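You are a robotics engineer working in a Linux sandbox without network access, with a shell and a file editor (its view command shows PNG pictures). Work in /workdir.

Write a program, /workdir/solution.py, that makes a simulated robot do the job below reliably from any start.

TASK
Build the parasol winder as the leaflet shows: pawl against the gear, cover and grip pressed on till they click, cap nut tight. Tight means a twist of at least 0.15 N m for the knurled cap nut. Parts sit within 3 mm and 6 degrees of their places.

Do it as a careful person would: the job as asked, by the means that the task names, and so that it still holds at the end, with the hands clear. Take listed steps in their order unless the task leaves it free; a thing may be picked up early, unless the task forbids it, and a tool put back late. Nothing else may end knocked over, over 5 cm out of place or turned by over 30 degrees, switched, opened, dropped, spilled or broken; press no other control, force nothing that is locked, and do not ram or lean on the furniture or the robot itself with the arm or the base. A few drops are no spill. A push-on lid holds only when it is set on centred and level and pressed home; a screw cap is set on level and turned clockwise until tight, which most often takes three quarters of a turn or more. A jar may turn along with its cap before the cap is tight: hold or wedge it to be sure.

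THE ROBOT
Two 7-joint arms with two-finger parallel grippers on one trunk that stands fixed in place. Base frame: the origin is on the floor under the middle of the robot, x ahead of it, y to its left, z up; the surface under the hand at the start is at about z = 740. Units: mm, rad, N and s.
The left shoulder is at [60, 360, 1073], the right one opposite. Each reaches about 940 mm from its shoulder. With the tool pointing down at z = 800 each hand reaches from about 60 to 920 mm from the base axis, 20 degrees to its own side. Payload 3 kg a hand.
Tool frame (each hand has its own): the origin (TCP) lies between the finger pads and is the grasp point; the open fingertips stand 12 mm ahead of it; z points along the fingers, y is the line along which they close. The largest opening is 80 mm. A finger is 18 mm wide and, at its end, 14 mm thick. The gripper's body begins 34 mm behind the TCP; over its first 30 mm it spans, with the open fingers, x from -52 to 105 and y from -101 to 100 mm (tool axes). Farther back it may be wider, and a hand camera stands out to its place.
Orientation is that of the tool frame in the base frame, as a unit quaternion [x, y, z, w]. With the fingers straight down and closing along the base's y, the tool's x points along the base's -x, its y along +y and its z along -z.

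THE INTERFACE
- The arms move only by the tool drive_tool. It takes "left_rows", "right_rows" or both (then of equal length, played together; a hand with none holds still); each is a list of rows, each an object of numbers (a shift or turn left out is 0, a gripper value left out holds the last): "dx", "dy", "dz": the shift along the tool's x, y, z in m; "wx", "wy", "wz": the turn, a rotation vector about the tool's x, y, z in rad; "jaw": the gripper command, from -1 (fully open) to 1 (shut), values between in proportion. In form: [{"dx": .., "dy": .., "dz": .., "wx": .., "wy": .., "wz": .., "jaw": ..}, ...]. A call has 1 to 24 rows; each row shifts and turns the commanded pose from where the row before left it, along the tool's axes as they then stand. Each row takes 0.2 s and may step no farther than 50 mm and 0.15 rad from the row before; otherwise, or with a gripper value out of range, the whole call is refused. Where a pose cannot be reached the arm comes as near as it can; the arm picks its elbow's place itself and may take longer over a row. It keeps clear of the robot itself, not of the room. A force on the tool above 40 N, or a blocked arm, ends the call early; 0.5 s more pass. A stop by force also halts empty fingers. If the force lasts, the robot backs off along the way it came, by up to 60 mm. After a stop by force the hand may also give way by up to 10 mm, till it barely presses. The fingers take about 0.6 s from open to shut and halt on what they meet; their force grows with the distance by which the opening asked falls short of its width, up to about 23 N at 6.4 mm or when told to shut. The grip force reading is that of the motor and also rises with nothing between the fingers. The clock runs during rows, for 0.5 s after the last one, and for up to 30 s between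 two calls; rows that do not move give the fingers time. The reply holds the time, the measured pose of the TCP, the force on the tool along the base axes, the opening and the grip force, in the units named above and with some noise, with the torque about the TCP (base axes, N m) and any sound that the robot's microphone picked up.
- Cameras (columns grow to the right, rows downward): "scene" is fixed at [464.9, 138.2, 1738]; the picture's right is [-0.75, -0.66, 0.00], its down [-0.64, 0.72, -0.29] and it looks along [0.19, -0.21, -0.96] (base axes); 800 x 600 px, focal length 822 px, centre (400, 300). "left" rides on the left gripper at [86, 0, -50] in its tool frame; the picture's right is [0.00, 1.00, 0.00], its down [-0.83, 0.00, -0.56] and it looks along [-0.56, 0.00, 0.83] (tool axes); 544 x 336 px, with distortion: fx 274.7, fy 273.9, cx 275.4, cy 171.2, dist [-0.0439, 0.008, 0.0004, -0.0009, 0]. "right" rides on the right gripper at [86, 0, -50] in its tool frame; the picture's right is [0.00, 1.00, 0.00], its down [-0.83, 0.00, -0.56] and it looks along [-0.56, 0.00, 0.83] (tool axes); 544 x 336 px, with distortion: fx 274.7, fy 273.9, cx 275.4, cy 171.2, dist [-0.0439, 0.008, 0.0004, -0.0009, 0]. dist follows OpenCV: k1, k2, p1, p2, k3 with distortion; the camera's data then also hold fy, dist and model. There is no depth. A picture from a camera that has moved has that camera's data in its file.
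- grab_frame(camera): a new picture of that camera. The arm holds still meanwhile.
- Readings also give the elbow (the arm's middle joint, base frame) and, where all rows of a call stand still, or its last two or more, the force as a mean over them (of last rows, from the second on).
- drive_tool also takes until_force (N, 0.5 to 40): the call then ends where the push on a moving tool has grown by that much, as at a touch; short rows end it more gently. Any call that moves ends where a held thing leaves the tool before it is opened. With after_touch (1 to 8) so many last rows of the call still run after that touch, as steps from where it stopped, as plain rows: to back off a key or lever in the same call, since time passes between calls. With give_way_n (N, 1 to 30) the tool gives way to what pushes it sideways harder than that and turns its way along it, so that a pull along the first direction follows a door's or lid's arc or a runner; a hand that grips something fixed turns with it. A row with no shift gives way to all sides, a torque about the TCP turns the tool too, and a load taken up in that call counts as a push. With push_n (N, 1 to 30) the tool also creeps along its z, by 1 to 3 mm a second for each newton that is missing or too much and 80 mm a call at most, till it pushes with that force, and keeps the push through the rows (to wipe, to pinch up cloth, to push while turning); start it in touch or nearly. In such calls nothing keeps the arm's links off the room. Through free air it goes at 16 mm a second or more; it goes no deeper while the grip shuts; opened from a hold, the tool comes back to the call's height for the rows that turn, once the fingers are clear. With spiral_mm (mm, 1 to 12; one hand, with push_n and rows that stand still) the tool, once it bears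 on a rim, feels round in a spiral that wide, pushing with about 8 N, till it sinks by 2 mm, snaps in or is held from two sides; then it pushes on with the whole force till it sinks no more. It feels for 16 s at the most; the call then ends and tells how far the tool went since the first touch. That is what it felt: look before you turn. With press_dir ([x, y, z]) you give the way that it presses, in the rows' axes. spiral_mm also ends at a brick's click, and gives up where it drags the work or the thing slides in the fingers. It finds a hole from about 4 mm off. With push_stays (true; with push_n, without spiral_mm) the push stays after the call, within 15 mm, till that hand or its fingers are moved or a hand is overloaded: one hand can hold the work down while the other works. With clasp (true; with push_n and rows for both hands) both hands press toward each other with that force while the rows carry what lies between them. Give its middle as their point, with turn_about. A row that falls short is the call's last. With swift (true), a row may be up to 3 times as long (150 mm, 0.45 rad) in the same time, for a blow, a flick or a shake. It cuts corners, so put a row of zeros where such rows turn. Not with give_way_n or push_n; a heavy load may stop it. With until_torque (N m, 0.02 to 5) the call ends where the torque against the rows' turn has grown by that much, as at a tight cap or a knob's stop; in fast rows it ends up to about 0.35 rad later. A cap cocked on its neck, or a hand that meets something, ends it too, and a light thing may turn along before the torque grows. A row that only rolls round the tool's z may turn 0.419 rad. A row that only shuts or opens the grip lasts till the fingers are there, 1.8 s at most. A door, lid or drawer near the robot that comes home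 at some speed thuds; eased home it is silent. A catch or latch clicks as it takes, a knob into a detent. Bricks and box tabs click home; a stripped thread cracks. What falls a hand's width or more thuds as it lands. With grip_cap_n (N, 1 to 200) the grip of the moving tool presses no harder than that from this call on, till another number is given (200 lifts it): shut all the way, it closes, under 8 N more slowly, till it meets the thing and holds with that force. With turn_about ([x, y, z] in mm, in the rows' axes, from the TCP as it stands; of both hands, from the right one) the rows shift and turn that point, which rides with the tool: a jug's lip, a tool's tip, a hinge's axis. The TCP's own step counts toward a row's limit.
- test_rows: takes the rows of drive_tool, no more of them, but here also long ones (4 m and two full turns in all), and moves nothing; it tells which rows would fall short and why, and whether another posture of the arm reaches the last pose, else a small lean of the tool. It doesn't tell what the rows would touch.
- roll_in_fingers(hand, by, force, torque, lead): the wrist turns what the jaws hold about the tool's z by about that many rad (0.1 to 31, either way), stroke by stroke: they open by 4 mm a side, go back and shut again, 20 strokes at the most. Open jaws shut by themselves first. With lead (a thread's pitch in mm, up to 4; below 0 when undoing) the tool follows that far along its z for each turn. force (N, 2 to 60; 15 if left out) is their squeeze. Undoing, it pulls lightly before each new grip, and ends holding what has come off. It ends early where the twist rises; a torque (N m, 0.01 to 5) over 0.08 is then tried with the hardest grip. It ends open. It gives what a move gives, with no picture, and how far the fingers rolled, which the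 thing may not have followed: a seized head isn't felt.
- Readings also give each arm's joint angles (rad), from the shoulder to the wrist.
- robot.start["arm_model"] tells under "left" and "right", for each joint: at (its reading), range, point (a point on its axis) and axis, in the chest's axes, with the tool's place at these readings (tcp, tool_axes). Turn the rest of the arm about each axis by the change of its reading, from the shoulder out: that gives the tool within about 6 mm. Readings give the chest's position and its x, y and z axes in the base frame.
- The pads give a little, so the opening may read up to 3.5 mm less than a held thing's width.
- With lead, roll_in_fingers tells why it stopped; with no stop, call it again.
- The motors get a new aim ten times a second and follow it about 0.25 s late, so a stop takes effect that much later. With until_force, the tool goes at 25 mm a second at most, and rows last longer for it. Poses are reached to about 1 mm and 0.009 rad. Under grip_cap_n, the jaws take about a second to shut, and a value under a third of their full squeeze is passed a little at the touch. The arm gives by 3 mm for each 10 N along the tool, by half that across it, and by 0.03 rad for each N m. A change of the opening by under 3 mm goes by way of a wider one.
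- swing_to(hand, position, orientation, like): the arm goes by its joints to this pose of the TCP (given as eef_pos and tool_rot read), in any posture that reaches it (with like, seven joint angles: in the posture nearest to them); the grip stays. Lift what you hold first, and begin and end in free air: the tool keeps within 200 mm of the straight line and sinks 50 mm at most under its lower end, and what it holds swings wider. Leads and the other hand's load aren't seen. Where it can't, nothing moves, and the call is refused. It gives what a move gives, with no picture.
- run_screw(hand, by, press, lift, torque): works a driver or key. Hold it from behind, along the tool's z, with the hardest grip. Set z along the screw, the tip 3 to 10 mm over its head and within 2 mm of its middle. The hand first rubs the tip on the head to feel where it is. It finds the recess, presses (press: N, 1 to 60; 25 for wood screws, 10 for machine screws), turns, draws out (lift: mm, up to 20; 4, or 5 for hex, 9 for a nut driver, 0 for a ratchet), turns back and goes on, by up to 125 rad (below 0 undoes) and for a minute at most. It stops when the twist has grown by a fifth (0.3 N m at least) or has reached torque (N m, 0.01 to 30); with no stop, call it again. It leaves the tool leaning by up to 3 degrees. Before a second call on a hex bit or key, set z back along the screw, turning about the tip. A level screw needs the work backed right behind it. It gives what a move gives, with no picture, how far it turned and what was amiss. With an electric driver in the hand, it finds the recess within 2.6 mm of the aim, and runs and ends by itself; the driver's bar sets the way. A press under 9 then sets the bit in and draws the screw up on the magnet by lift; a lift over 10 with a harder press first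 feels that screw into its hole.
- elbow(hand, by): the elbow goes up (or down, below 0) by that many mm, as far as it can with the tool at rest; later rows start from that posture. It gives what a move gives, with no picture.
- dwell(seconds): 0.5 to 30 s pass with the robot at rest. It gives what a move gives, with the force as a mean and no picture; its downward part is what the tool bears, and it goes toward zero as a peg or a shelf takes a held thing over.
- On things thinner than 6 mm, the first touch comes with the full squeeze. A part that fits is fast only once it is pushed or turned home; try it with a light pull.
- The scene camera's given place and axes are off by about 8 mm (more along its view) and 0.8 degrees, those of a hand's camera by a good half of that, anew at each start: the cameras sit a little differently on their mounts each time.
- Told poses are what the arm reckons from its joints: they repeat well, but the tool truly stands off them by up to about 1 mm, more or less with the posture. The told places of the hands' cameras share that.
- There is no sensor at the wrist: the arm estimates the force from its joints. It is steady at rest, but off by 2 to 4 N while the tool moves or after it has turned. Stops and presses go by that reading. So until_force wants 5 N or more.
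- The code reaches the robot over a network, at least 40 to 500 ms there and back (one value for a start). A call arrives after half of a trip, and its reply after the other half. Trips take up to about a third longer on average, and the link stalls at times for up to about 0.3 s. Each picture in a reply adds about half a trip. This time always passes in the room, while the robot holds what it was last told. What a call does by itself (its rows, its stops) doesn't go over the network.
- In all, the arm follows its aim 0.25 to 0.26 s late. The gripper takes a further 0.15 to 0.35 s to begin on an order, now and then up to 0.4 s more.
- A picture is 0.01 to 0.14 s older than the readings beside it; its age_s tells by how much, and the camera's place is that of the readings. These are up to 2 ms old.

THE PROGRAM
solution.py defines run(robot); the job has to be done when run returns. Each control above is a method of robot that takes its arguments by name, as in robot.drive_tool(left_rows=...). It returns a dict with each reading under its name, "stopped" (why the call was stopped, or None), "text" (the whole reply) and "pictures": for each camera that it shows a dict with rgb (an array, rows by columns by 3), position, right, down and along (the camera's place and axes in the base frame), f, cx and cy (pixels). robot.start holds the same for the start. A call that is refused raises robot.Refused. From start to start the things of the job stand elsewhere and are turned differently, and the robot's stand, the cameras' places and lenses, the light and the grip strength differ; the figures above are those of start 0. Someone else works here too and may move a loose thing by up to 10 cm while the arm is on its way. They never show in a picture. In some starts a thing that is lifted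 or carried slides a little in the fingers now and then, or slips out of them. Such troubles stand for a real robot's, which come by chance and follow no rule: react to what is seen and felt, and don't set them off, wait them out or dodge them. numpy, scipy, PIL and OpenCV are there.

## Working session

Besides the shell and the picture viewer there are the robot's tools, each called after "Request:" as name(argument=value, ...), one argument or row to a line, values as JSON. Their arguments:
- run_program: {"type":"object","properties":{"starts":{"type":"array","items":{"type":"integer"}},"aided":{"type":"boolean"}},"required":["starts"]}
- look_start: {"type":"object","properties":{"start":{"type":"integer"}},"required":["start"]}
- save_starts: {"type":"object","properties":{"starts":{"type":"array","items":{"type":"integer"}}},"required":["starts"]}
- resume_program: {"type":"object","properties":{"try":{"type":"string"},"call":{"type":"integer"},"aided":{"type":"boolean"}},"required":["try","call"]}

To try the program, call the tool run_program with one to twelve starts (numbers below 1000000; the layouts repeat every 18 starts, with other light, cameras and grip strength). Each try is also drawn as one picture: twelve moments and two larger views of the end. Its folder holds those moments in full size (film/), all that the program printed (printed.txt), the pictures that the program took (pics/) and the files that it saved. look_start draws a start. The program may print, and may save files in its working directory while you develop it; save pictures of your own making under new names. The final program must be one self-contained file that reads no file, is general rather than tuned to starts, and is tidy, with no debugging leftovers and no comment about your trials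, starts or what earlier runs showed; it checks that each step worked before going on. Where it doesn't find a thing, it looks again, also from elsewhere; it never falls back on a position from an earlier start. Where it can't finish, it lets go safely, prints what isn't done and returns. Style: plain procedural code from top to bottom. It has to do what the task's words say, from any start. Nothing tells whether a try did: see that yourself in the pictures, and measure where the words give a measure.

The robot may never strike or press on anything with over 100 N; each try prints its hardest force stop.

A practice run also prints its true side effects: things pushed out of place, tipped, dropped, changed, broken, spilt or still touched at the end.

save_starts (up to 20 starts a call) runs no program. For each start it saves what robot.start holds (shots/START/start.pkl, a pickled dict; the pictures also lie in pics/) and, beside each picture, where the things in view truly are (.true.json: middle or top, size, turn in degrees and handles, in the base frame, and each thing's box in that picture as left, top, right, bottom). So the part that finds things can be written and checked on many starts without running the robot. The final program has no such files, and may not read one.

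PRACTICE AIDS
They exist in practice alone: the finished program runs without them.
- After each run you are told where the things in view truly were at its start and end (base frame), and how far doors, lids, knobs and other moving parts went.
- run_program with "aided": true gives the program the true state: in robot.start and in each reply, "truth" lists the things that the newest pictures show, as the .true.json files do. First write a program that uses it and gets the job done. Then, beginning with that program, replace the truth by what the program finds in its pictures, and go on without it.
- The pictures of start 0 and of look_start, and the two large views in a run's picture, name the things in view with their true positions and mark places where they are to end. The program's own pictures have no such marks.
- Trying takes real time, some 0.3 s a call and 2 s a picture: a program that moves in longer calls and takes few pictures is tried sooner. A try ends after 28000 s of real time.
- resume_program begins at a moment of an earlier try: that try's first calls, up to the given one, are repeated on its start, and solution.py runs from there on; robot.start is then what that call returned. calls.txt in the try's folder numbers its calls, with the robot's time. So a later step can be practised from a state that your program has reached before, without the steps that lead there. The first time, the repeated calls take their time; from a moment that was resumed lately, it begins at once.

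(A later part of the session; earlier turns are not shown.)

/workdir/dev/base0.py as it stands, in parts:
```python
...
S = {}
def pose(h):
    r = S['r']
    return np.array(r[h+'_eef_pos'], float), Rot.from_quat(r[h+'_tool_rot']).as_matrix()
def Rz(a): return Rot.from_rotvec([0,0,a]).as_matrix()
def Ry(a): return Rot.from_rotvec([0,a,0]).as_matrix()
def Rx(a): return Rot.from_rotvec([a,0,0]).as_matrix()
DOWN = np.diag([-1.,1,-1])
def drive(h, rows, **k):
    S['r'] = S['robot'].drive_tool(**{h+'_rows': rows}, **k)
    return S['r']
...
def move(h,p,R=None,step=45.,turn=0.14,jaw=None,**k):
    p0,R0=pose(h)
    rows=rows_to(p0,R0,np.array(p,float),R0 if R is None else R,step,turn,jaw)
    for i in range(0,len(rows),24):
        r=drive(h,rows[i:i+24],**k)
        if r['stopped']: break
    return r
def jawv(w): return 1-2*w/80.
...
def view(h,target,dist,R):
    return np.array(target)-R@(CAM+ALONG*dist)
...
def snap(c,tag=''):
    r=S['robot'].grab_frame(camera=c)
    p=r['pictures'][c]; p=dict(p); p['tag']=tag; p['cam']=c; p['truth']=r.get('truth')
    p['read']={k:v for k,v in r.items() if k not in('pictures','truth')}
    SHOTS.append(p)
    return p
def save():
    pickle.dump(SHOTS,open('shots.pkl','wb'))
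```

View /tmp/m.png

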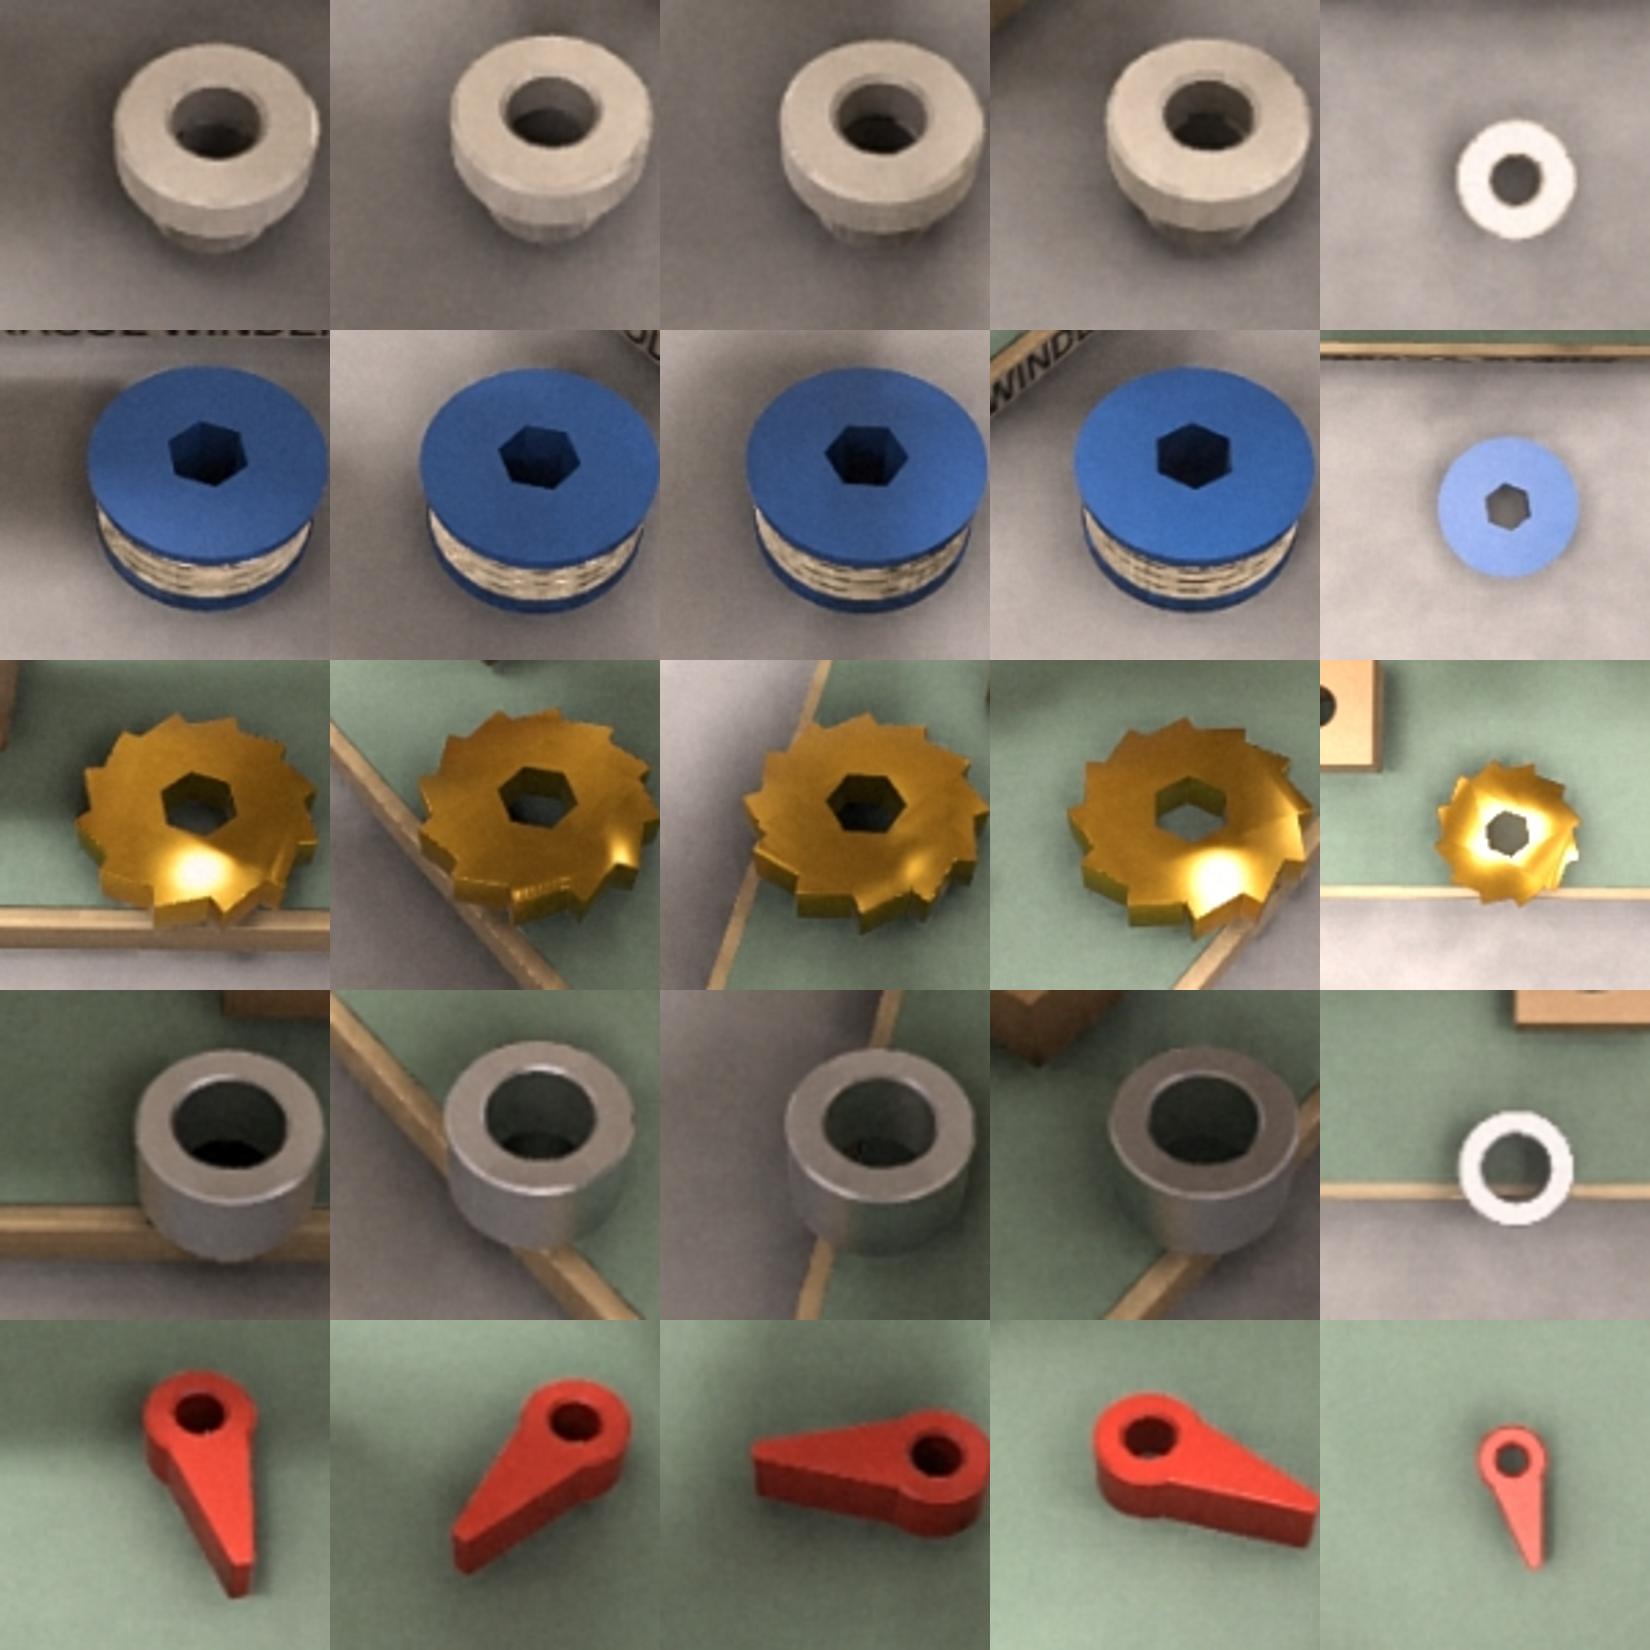

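View /tmp/m1.png

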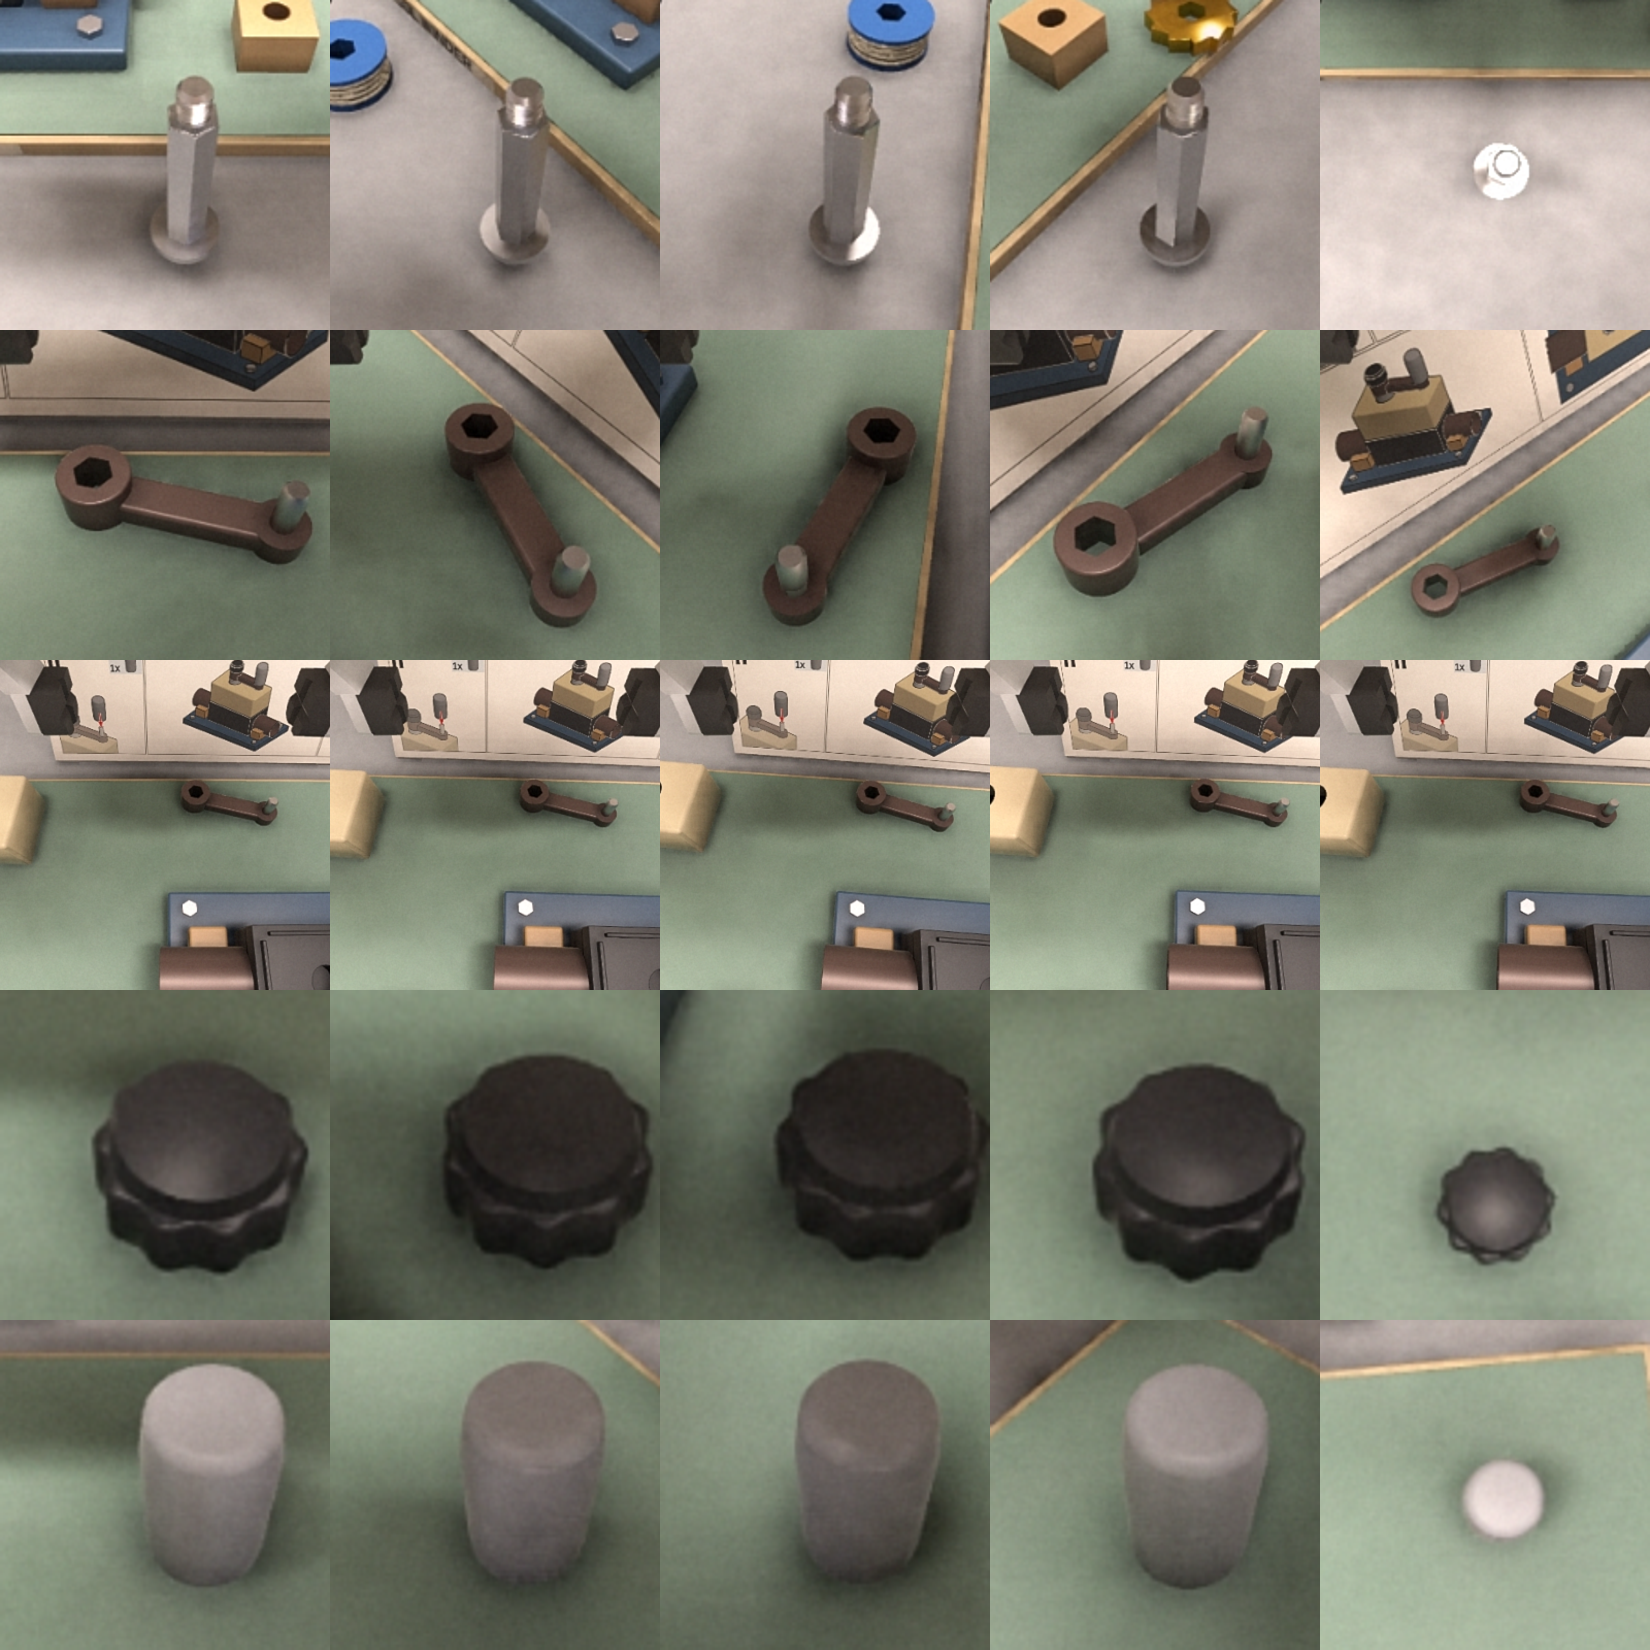

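View /tmp/m2.png

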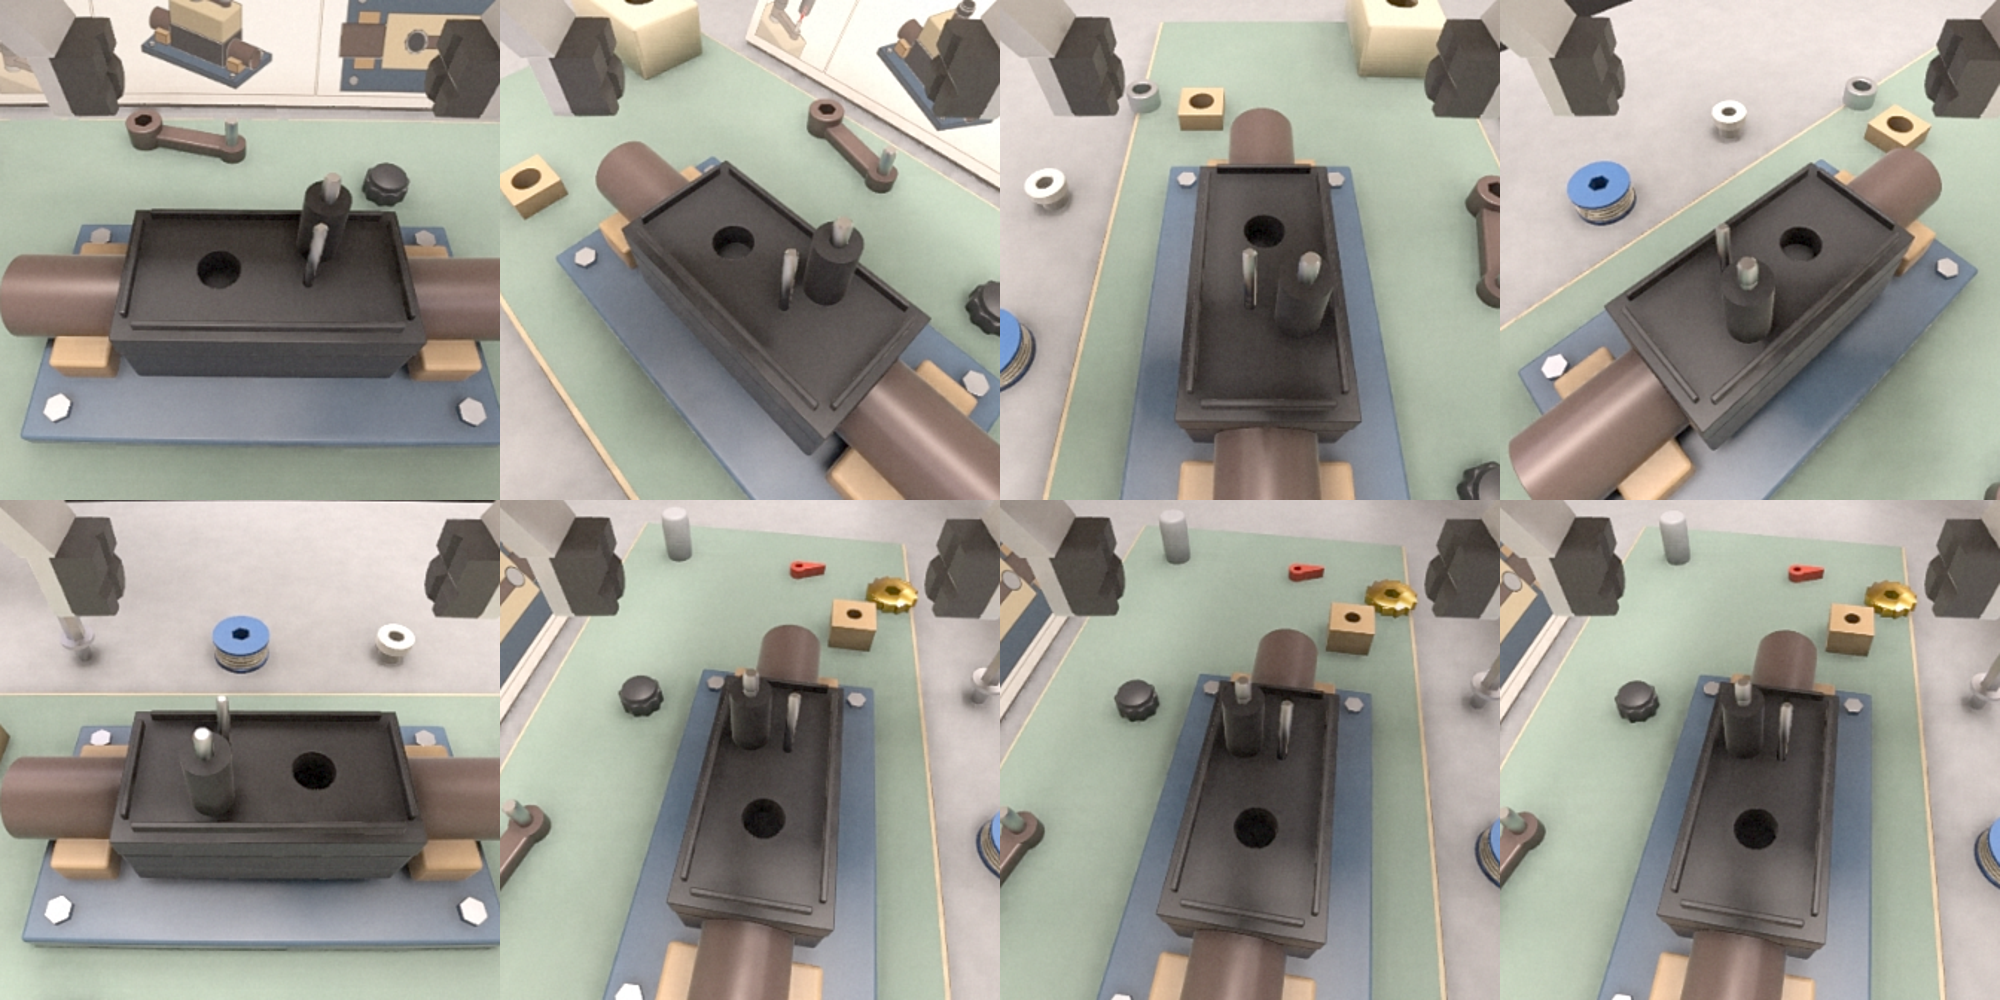

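```bash
cd /workdir; cat > /tmp/a.py <<'E'
import pickle,numpy as np,cv2
from scipy.spatial.transform import Rotation as Rot
from scipy.optimize import least_squares
np.set_printoptions(precision=4,suppress=True,linewidth=160)
sh=pickle.load(open('runs/003_start12/shots.pkl','rb'))
M=[]
for p in sh:
    t,R=p['pose']; C=np.array([p['right'],p['down'],p['along']]).T
    M.append([*(R.T@(p['position']-t)),*Rot.from_matrix(R.T@C).as_rotvec()])
M=np.array(M); print(M.mean(0),M.std(0)); print(M[:8])
sift=cv2.SIFT_create(contrastThreshold=0.02)
F=[]
for p in sh:
    g=cv2.cvtColor(p['rgb'],cv2.COLOR_RGB2GRAY); m=np.full(g.shape,255,np.uint8); m[235:,:200]=0; m[235:,350:]=0
    F.append(sift.detectAndCompute(g,m))
K=np.array([[274.7,0,275.4],[0,273.9,171.2],[0,0,1]]); D=sh[0]['dist']
bf=cv2.BFMatcher(); obs=[]
for i in range(len(sh)):
    for j in range(i):
        if F[i][1] is None or F[j][1] is None or np.linalg.norm(sh[i]['position']-sh[j]['position'])<20: continue
        ms=[a for a,b in bf.knnMatch(F[i][1],F[j][1],k=2) if a.distance<0.7*b.distance]
        for a in ms: obs.append([i,j,*F[i][0][a.queryIdx].pt,*F[j][0][a.trainIdx].pt])
obs=np.array(obs); print(len(obs))
P=np.array([p['position'] for p in sh]); C=np.array([Rot.from_matrix(np.array([p['right'],p['down'],p['along']]).T).as_matrix() for p in sh])
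I=obs[:,0].astype(int);J=obs[:,1].astype(int)
def res(x,sel):
    k=K.copy()
    if len(x)>6: k[0,0]+=x[6];k[1,1]+=x[7];k[0,2]+=x[8];k[1,2]+=x[9]
    Pp=P+C@x[:3]; Cc=C@Rot.from_rotvec(x[3:6]/100).as_matrix()
    def ray(uv,i):
        n=cv2.undistortPoints(uv.reshape(-1,1,2).copy(),k,D).reshape(-1,2); d=np.einsum('nij,nj->ni',Cc[i],np.c_[n,np.ones(len(n))]); return d/np.linalg.norm(d,axis=1)[:,None]
    a=ray(obs[sel,2:4],I[sel]);b=ray(obs[sel,4:6],J[sel]); t=Pp[I[sel]]-Pp[J[sel]]; t/=np.linalg.norm(t,axis=1)[:,None]
    return 275*np.einsum('ni,ni->n',np.cross(a,b),t)/np.sqrt((np.cross(a,t)**2).sum(1)+(np.cross(b,t)**2).sum(1))
x=np.zeros(6);sel=np.ones(len(obs),bool)
for th in (15,4,2,1.5):
    sel=abs(res(x,slice(None)))<th
    s=least_squares(res,x,args=(sel,),loss='cauchy',f_scale=th/3,diff_step=None); x=s.x; print(sel.sum(),x,np.median(abs(s.fun)))
np.save('/tmp/he12.npy',x)
s=least_squares(res,np.r_[x,0,0,0,0],args=(sel,),loss='cauchy',f_scale=.5); print(s.x,np.median(abs(s.fun)))
E
python3 /tmp/a.py
```

```text
[ 86.0918  -0.5112 -50.785   -0.4686  -0.4678   1.5207] [0.7698 0.5301 0.3719 0.0012 0.0015 0.001 ]
[[ 85.802   -0.9284 -50.6     -0.4682  -0.4672   1.5217]
 [ 86.4488  -1.1386 -50.6455  -0.4679  -0.4689   1.5196]
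 [ 87.7125  -0.2614 -50.8135  -0.4666  -0.47     1.5204]
 [ 85.0437   0.0316 -50.2481  -0.4684  -0.4671   1.5214]
 [ 85.6765  -0.9062 -50.3977  -0.4707  -0.4686   1.5201]
 [ 85.9001  -0.6151 -51.0283  -0.4704  -0.4675   1.519 ]
 [ 86.6967  -0.9096 -50.7128  -0.4712  -0.4698   1.5201]
 [ 87.9339  -0.3398 -50.8088  -0.468   -0.4691   1.5182]]
17453
4193 [ 2.936  -0.2848 -3.4     0.307   1.2634 -0.3664] 3.507780978540594
2228 [ 4.8287 -1.0963 -4.0642 -0.0499  0.9526 -0.707 ] 0.6788463916207577
1715 [ 5.7167 -1.1105 -4.1386 -0.0392  0.6653 -0.7787] 0.3650558004009882
1567 [ 5.9101 -1.0852 -4.1027 -0.0071  0.6011 -0.7999] 0.3169943445535422
[ 5.9873 -1.2519 -4.298  -0.0991  0.619  -0.8094  0.4494  0.7153  0.1535  0.1013] 0.31107662086666665
```

Request:
save_starts(
  starts=[18,19,20,21,22,23,24,25,26,27,28,29,30,31,32,33,34,35],
)

```text
shots/18: start.pkl, pics/000_scene.true.json, pics/000_right.true.json, pics/000_left.true.json
shots/19: start.pkl, pics/000_scene.true.json, pics/000_right.true.json, pics/000_left.true.json
shots/20: start.pkl, pics/000_scene.true.json, pics/000_right.true.json, pics/000_left.true.json
shots/21: start.pkl, pics/000_scene.true.json, pics/000_right.true.json, pics/000_left.true.json
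shots/22: start.pkl, pics/000_scene.true.json, pics/000_right.true.json, pics/000_left.true.json
shots/23: start.pkl, pics/000_scene.true.json, pics/000_right.true.json, pics/000_left.true.json
shots/24: start.pkl, pics/000_scene.true.json, pics/000_right.true.json, pics/000_left.true.json
shots/25: start.pkl, pics/000_scene.true.json, pics/000_right.true.json, pics/000_left.true.json
shots/26: start.pkl, pics/000_scene.true.json, pics/000_right.true.json, pics/000_left.true.json
shots/27: start.pkl, pics/000_scene.true.json, pics/000_right.true.json, pics/000_left.true.json
shots/28: start.pkl, pics/000_scene.true.json, pics/000_right.true.json, pics/000_left.true.json
shots/29: start.pkl, pics/000_scene.true.json, pics/000_right.true.json, pics/000_left.true.json
shots/30: start.pkl, pics/000_scene.true.json, pics/000_right.true.json, pics/000_left.true.json
shots/31: start.pkl, pics/000_scene.true.json, pics/000_right.true.json, pics/000_left.true.json
shots/32: start.pkl, pics/000_scene.true.json, pics/000_right.true.json, pics/000_left.true.json
shots/33: start.pkl, pics/000_scene.true.json, pics/000_right.true.json, pics/000_left.true.json
shots/34: start.pkl, pics/000_scene.true.json, pics/000_right.true.json, pics/000_left.true.json
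shots/35: start.pkl, pics/000_scene.true.json, pics/000_right.true.json, pics/000_left.true.json
```

```bash
cd /workdir; cat > /tmp/b.py <<'E'
import json,pickle,numpy as np
from PIL import Image
def th(s): return {x['name']:x for c in ['left','right','scene'] for x in json.load(open(f'shots/{s}/pics/000_{c}.true.json'))['things']}
for s in range(18):
    a,b=th(s),th(s+18)
    print(s,[(n,a[n]['centre'],b[n]['centre'],a[n]['tilt'],b[n]['tilt']) for n in a if n in b and (np.abs(np.array(a[n]['centre'])-b[n]['centre']).max()>1 or a[n]['tilt']!=b[n]['tilt'])], [ (x[n]['centre'],x[n]['yaw']) for x in (a,b) for n in x if 'leaf' in n])
im=Image.new('RGB',(2000,1200))
for i in range(20):
    d=pickle.load(open(f'shots/{i+6}/start.pkl','rb'))
    im.paste(Image.fromarray(d['pictures']['scene']['rgb']).resize((400,300),Image.LANCZOS),(i%5*400,i//5*300))
im.save('/tmp/m.png')
E
python3 /tmp/b.py
```

```text
0 [] []
1 [] [([926.0, -25.0, 873.0], -92.0)]
2 [] []
3 [] []
4 [] []
5 [] []
6 [] [([908.0, -92.0, 873.0], -87.0)]
7 [] [([953.0, -49.0, 873.0], -88.0)]
8 [] []
9 [] []
10 [] [([905.0, -39.0, 873.0], -91.0), ([905.0, -39.0, 873.0], -91.0)]
11 [] []
12 [] []
13 [] []
14 [] []
15 [] [([912.0, 34.0, 873.0], -92.0)]
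16 [] [([924.0, -40.0, 873.0], -92.0)]
17 [] [([920.0, -171.0, 873.0], -92.0)]
```

View /tmp/m.png

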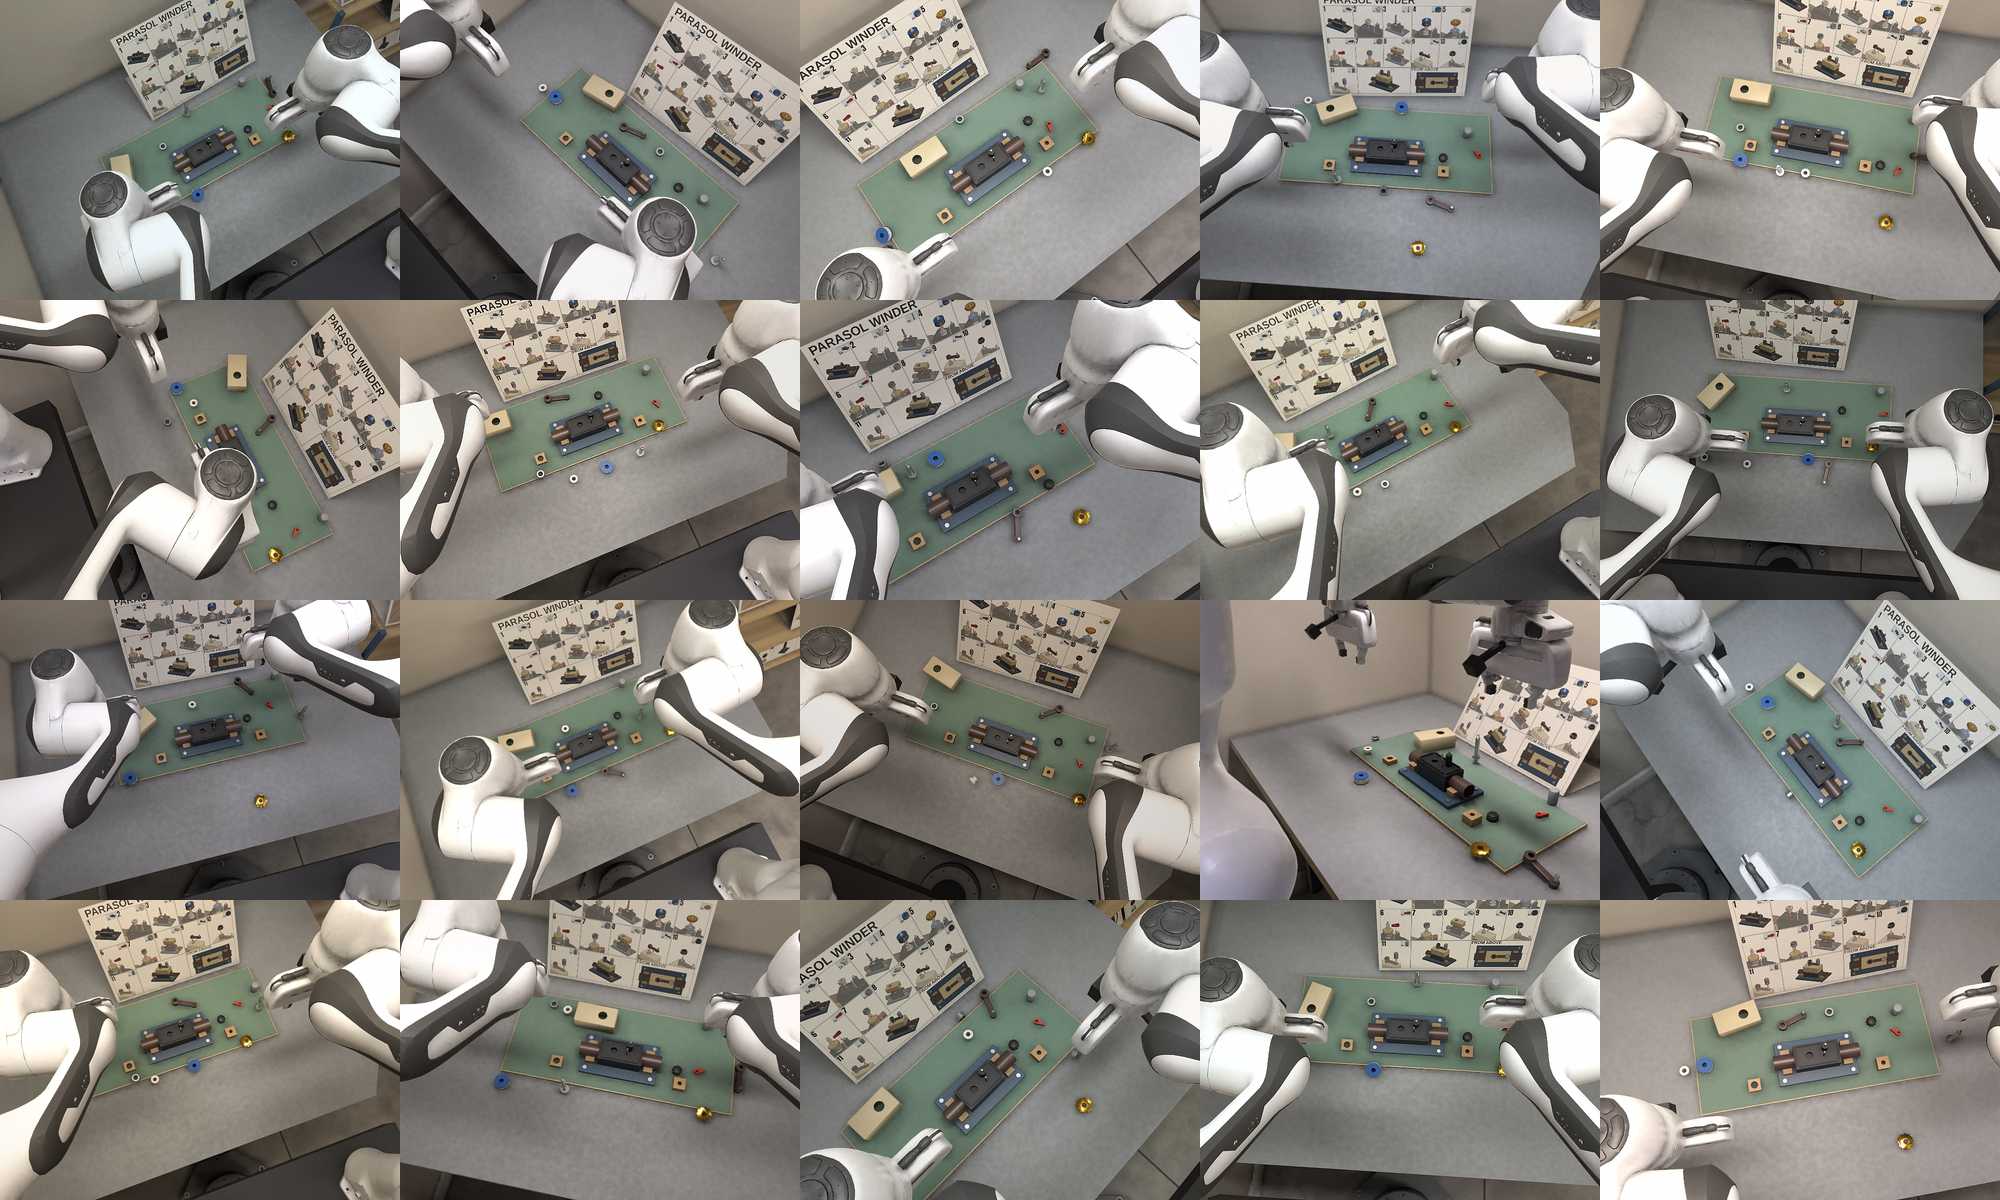

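```bash
cd /workdir; python3 -c "
import pickle,numpy as np
from PIL import Image
for s in range(36):
    d=pickle.load(open(f'shots/{s}/start.pkl','rb'));p=d['pictures']['scene']
    if p['along'][2]>-0.9: print(s,p['position'],p['along'],p['f'])
    if s%6==0: print(d['chest position'],d['pictures']['left']['cx'],d['pictures']['right']['dist'],d['arm_model']['left']['point'][0])
d=pickle.load(open('shots/19/start.pkl','rb'))
a=d['pictures']['scene']['rgb'][:260,150:750]
Image.fromarray((255*(a/255.)**.7).astype('uint8')).resize((1500,650),Image.BICUBIC).save('/tmp/m.png')"
cat > dev/e3.py <<'E'
def run(robot):
    np.set_printoptions(precision=2,suppress=True,linewidth=160)
    S['robot']=robot; S['r']=robot.start
    h='right'
    def show(tag):
        r=S['r']; p,R=pose(h)
        print(tag,r['time_s'],p,1000*Rot.from_matrix(R@DOWN.T).as_rotvec(),r[h+'_ft_force'],r[h+'_moment'],r[h+'_gripper_width'],r['stopped'])
    def dwell(s=0.5):
        S['r']=robot.dwell(seconds=s); show('  dwell')
    show('start')
    move(h,[420,-100,900],DOWN); show('move 420,-100,900')
    for i in range(3): dwell()
    drive(h,[{'dx':0}]); show('zero row'); dwell()
    for i in range(4):
        drive(h,[{'dx':-0.0003}]); show('+0.3x'); 
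    dwell()
    for i in range(4):
        drive(h,[{'dy':0.0003}]); show('+0.3y')
    dwell()
    drive(h,[{'dx':0.0012,'dy':-0.0012}]); show('back'); dwell()
    drive(h,[{'dx':-0.04}]*3); show('+120x'); drive(h,[{'dx':0.04}]*3); show('-120x'); dwell(); dwell()
    drive(h,[{'dz':0.01}]*10); show('-100z'); dwell(); dwell()
    drive(h,[{'wz':-0.1}]*10); show('yaw1'); dwell(); dwell()
    drive(h,[{'wz':0.1}]*10); show('yaw0'); dwell(); dwell()
    for w in (80,60,40,24,12,0):
        drive(h,[{'jaw':jawv(w)}]); show('jaw%d'%w); q=snap(h,'jaw'); q['pose']=pose(h); q['w']=S['r'][h+'_gripper_width']
    r=drive(h,[{'dz':0.003}]*24,until_force=6); show('touch'); print(r['text']); dwell(); dwell()
    drive(h,[{'dz':-0.005}]); show('up5'); dwell()
    r=drive(h,[{'dz':0.0005}]*24,until_force=5); show('touch'); dwell(); dwell()
    drive(h,[{'dz':-0.005}]); show('up5'); dwell()
    print(robot.test_rows(right_rows=[{'dz':-0.1},{'dx':-0.5}]))
    for a in (0.5,0.7,0.9,1.1,-0.3,-0.45,-0.6,-0.8):
        move(h,[420,-100,860]); move(h,[420,-100,860],Ry(a)@DOWN); 
        r=move(h,[420,-100,740],step=5,until_force=6); show('pitch %.2f'%a); dwell()
    for a in (0.3,0.5,0.7):
        move(h,[420,-100,860]); move(h,[400,-100,860],Rx(a)@DOWN); 
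        r=move(h,[400,-100,740],step=5,until_force=6); show('roll %.2f'%a); dwell()
    move(h,[420,-100,860]);move(h,[420,-100,900],DOWN,jaw=jawv(40))
    l='left'
    R=Rz(-1.57)@Ry(-0.97)@DOWN
    r=robot.swing_to(hand=l,position=list(view(l,[420,-100,930],290,R)),orientation=list(Rot.from_matrix(R).as_quat())); S['r']=r; print(r['text'])
    for y in (0,1.57):
        move(h,[420,-100,900],Rz(y)@DOWN); dwell(); q=snap(l,'hand'); q['pose']=pose(h)
    save()
E
cat dev/base0.py dev/e3.py > solution.py
```

```text
[0.1, -0.1, 1073.1] 275.4 [-0.0439  0.008   0.0004 -0.0009  0.    ] [60.0, 360.0, 0.0]
[-0.1, -0.0, 1073.0] 275.4 [-0.0439  0.008   0.0004 -0.0009  0.    ] [60.0, 360.0, 0.0]
[-0.0, 0.1, 1073.2] 275.4 [-0.0439  0.008   0.0004 -0.0009  0.    ] [60.0, 360.0, 0.0]
[0.2, 0.0, 1073.1] 275.4 [-0.0439  0.008   0.0004 -0.0009  0.    ] [60.0, 360.0, 0.0]
19 [  73.6 -687.7 1267. ] [ 0.4925  0.7462 -0.4478] 797.6
[0.1, -0.1, 1072.9] 275.4 [-0.0439  0.008   0.0004 -0.0009  0.    ] [60.0, 360.0, 0.0]
[-0.1, 0.1, 1073.1] 275.4 [-0.0439  0.008   0.0004 -0.0009  0.    ] [60.0, 360.0, 0.0]
34 [ 232.4 -603.5 1490.9] [ 0.3262  0.6232 -0.7108] 805.1
```

View /tmp/m.png

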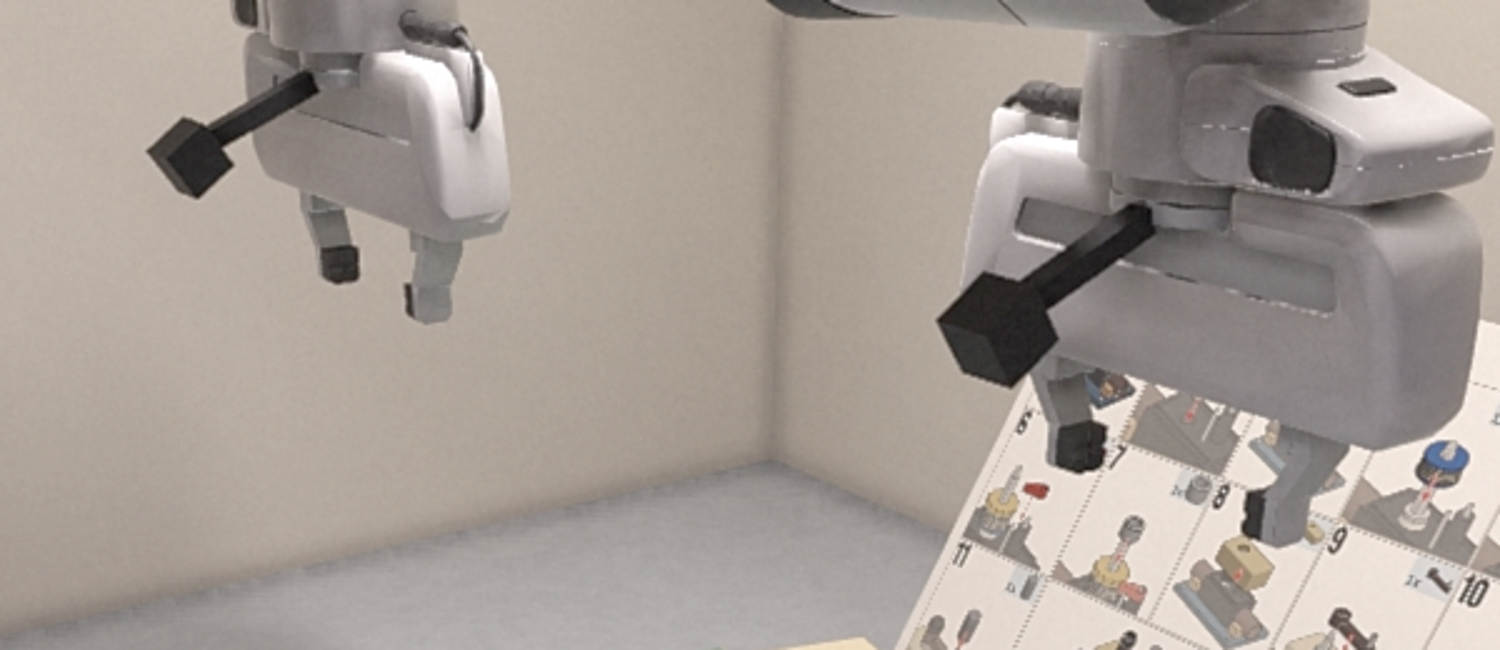

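Request:
run_program(
  starts=[2],
  aided=true,
)

```text
start 2: the program ran to its end; ended at 177 s after 107 calls; force stops 1, the hardest at 40 N; side effects: none; picture: runs/005_start2/film.png
truly, at the start (base frame, mm): small white bush middle [713.0, 289.0, 749.0], turned -120.0 degrees; winder spindle middle [841.0, 31.0, 793.0], turned 101.0 degrees; cord spool middle [725.0, 211.0, 760.0], turned 124.0 degrees; brass ratchet gear middle [665.0, -275.0, 755.0], turned 90.0 degrees; spacer sleeve middle [610.0, -47.0, 751.0], turned 93.0 degrees; crank arm middle [840.0, -32.0, 765.0], turned -38.0 degrees; red pawl middle [798.0, -243.0, 755.0], turned -55.0 degrees; beige winder cover middle [851.0, 191.0, 772.0], turned -80.0 degrees; knurled cap nut middle [717.0, -219.0, 759.0], turned -150.0 degrees; grey crank grip middle [836.0, -309.0, 770.0], turned 178.0 degrees; winder housing middle [710.0, -30.0, 798.0], turned -90.0 degrees; winder job board middle [745.0, -30.0, 755.0], turned -90.0 degrees
truly, at the end (base frame, mm): small white bush middle [713.0, 289.0, 749.0], turned -120.0 degrees; winder spindle middle [841.0, 31.0, 793.0], turned 101.0 degrees; cord spool middle [725.0, 211.0, 760.0], turned 124.0 degrees; brass ratchet gear middle [665.0, -275.0, 755.0], turned 90.0 degrees; spacer sleeve middle [610.0, -47.0, 751.0], turned 93.0 degrees; crank arm middle [840.0, -32.0, 765.0], turned -38.0 degrees; red pawl middle [798.0, -243.0, 755.0], turned -55.0 degrees; beige winder cover middle [851.0, 191.0, 772.0], turned -80.0 degrees; knurled cap nut middle [717.0, -219.0, 759.0], turned -150.0 degrees; grey crank grip middle [836.0, -309.0, 770.0], turned 178.0 degrees; winder housing middle [710.0, -30.0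, 798.0], turned -90.0 degrees; winder job board middle [745.0, -30.0, 755.0], turned -90.0 degrees
.2, 0.4, 0.7] [-0.15, -0.12, 0.02] 0.0 None
pitch -0.80 134.1 [ 419.3 -100.   754.8] [  -4.11 -803.74    2.06] [-1.7, 1.1, 2.4] [-0.17, 0.02, -0.11] 0.0 stopped in row 23 (right hand): the force on the tool changed by as much as was asked; the commanded pose now lies on the row's line, as far along as the tool got
  dwell 135.2 [ 419.6 -100.1  754.8] [  -4.11 -803.74    2.06] [-0.3, 1.4, 0.7] [-0.17, 0.01, -0.12] 0.0 None
roll 0.30 146.1 [ 398.7 -101.2  756. ] [286.85 -46.14   0.  ] [-2.5, -1.3, 3.3] [-0.2, -0.06, -0.04] 0.2 stopped in row 24 (right hand): the force on the tool changed by as much as was asked; the commanded pose now lies on the row's line, as far along as the tool got
  dwell 147.2 [ 399.1 -100.8  756. ] [287.14 -46.18   0.  ] [-0.5, 0.1, 0.9] [-0.12, -0.17, -0.06] 0.0 None
roll 0.50 154.6 [ 400.4 -100.2  757.6] [499.17   2.02  -2.02] [-1.0, -0.3, 1.4] [-0.05, -0.03, 0.1] 0.0 stopped in row 22 (right hand): the force on the tool changed by as much as was asked; the commanded pose now lies on the row's line, as far along as the tool got
  dwell 155.7 [ 400.4 -100.2  757.6] [499.17   2.02  -2.02] [-0.2, 0.0, 0.5] [-0.03, -0.02, 0.08] 0.0 None
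roll 0.70 162.6 [400.6 -99.3 773.7] [697.88  -2.04   4.08] [-0.8, -0.7, 0.4] [-0.03, -0.07, -0.14] 0.0 stopped in row 20 (right hand): the force on the tool changed by as much as was asked; the commanded pose now lies on the row's line, as far along as the tool got
  dwell 163.7 [400.7 -99.4 773.8] [702.33  -2.04   4.08] [-0.5, -0.7, 1.0] [0.07, -0.11, -0.1] 0.0 None
time_s: 170.5
left_eef_pos: [420.2, 100.5, 974.0]
left_tool_rot: [0.625, 0.626, -0.33, 0.33]
left_ft_force: [5.2, -0.1, 0.1]
left_moment: [0.25, 0.41, -0.23]
left_gripper_width: 79.9
left_grasp_force: 0.0
left_joint angles: [0.394, -0.182, 0.0, 2.679, 1.461, 0.873, -2.332]
left_elbow: [82.0, 351.1, 1398.9]
right_eef_pos: [420.0, -100.1, 900.7]
right_tool_rot: [-0.001, 1.0, 0.004, 0.001]
right_ft_force: [1.9, -2.0, 1.0]
right_moment: [0.29, 0.12, -0.17]
right_gripper_width: 40.0
right_grasp_force: 0.1
right_joint angles: [0.436, -0.003, 0.188, 2.587, 0.01, 0.553, 0.616]
right_elbow: [125.9, -312.1, 1389.1]
chest position: [0.1, 0.1, 1073.1]
chest axes: [[1.0, 0.0, 0.0], [0.0, 1.0, 0.0], [0.0, 0.0, 1.0]]
stops so far: 1, the hardest at 40 N
  dwell 172.4 [ 419.8 -100.1  899.9] [-2. -4.  2.] [2.3, -1.8, 0.9] [0.24, 0.05, -0.14] 40.0 None
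  dwell 176.9 [420.2 -99.4 899.7] [   4.44   -2.22 1569.38] [1.9, 0.6, 0.9] [0.07, -0.27, -0.31] 40.0 None
```

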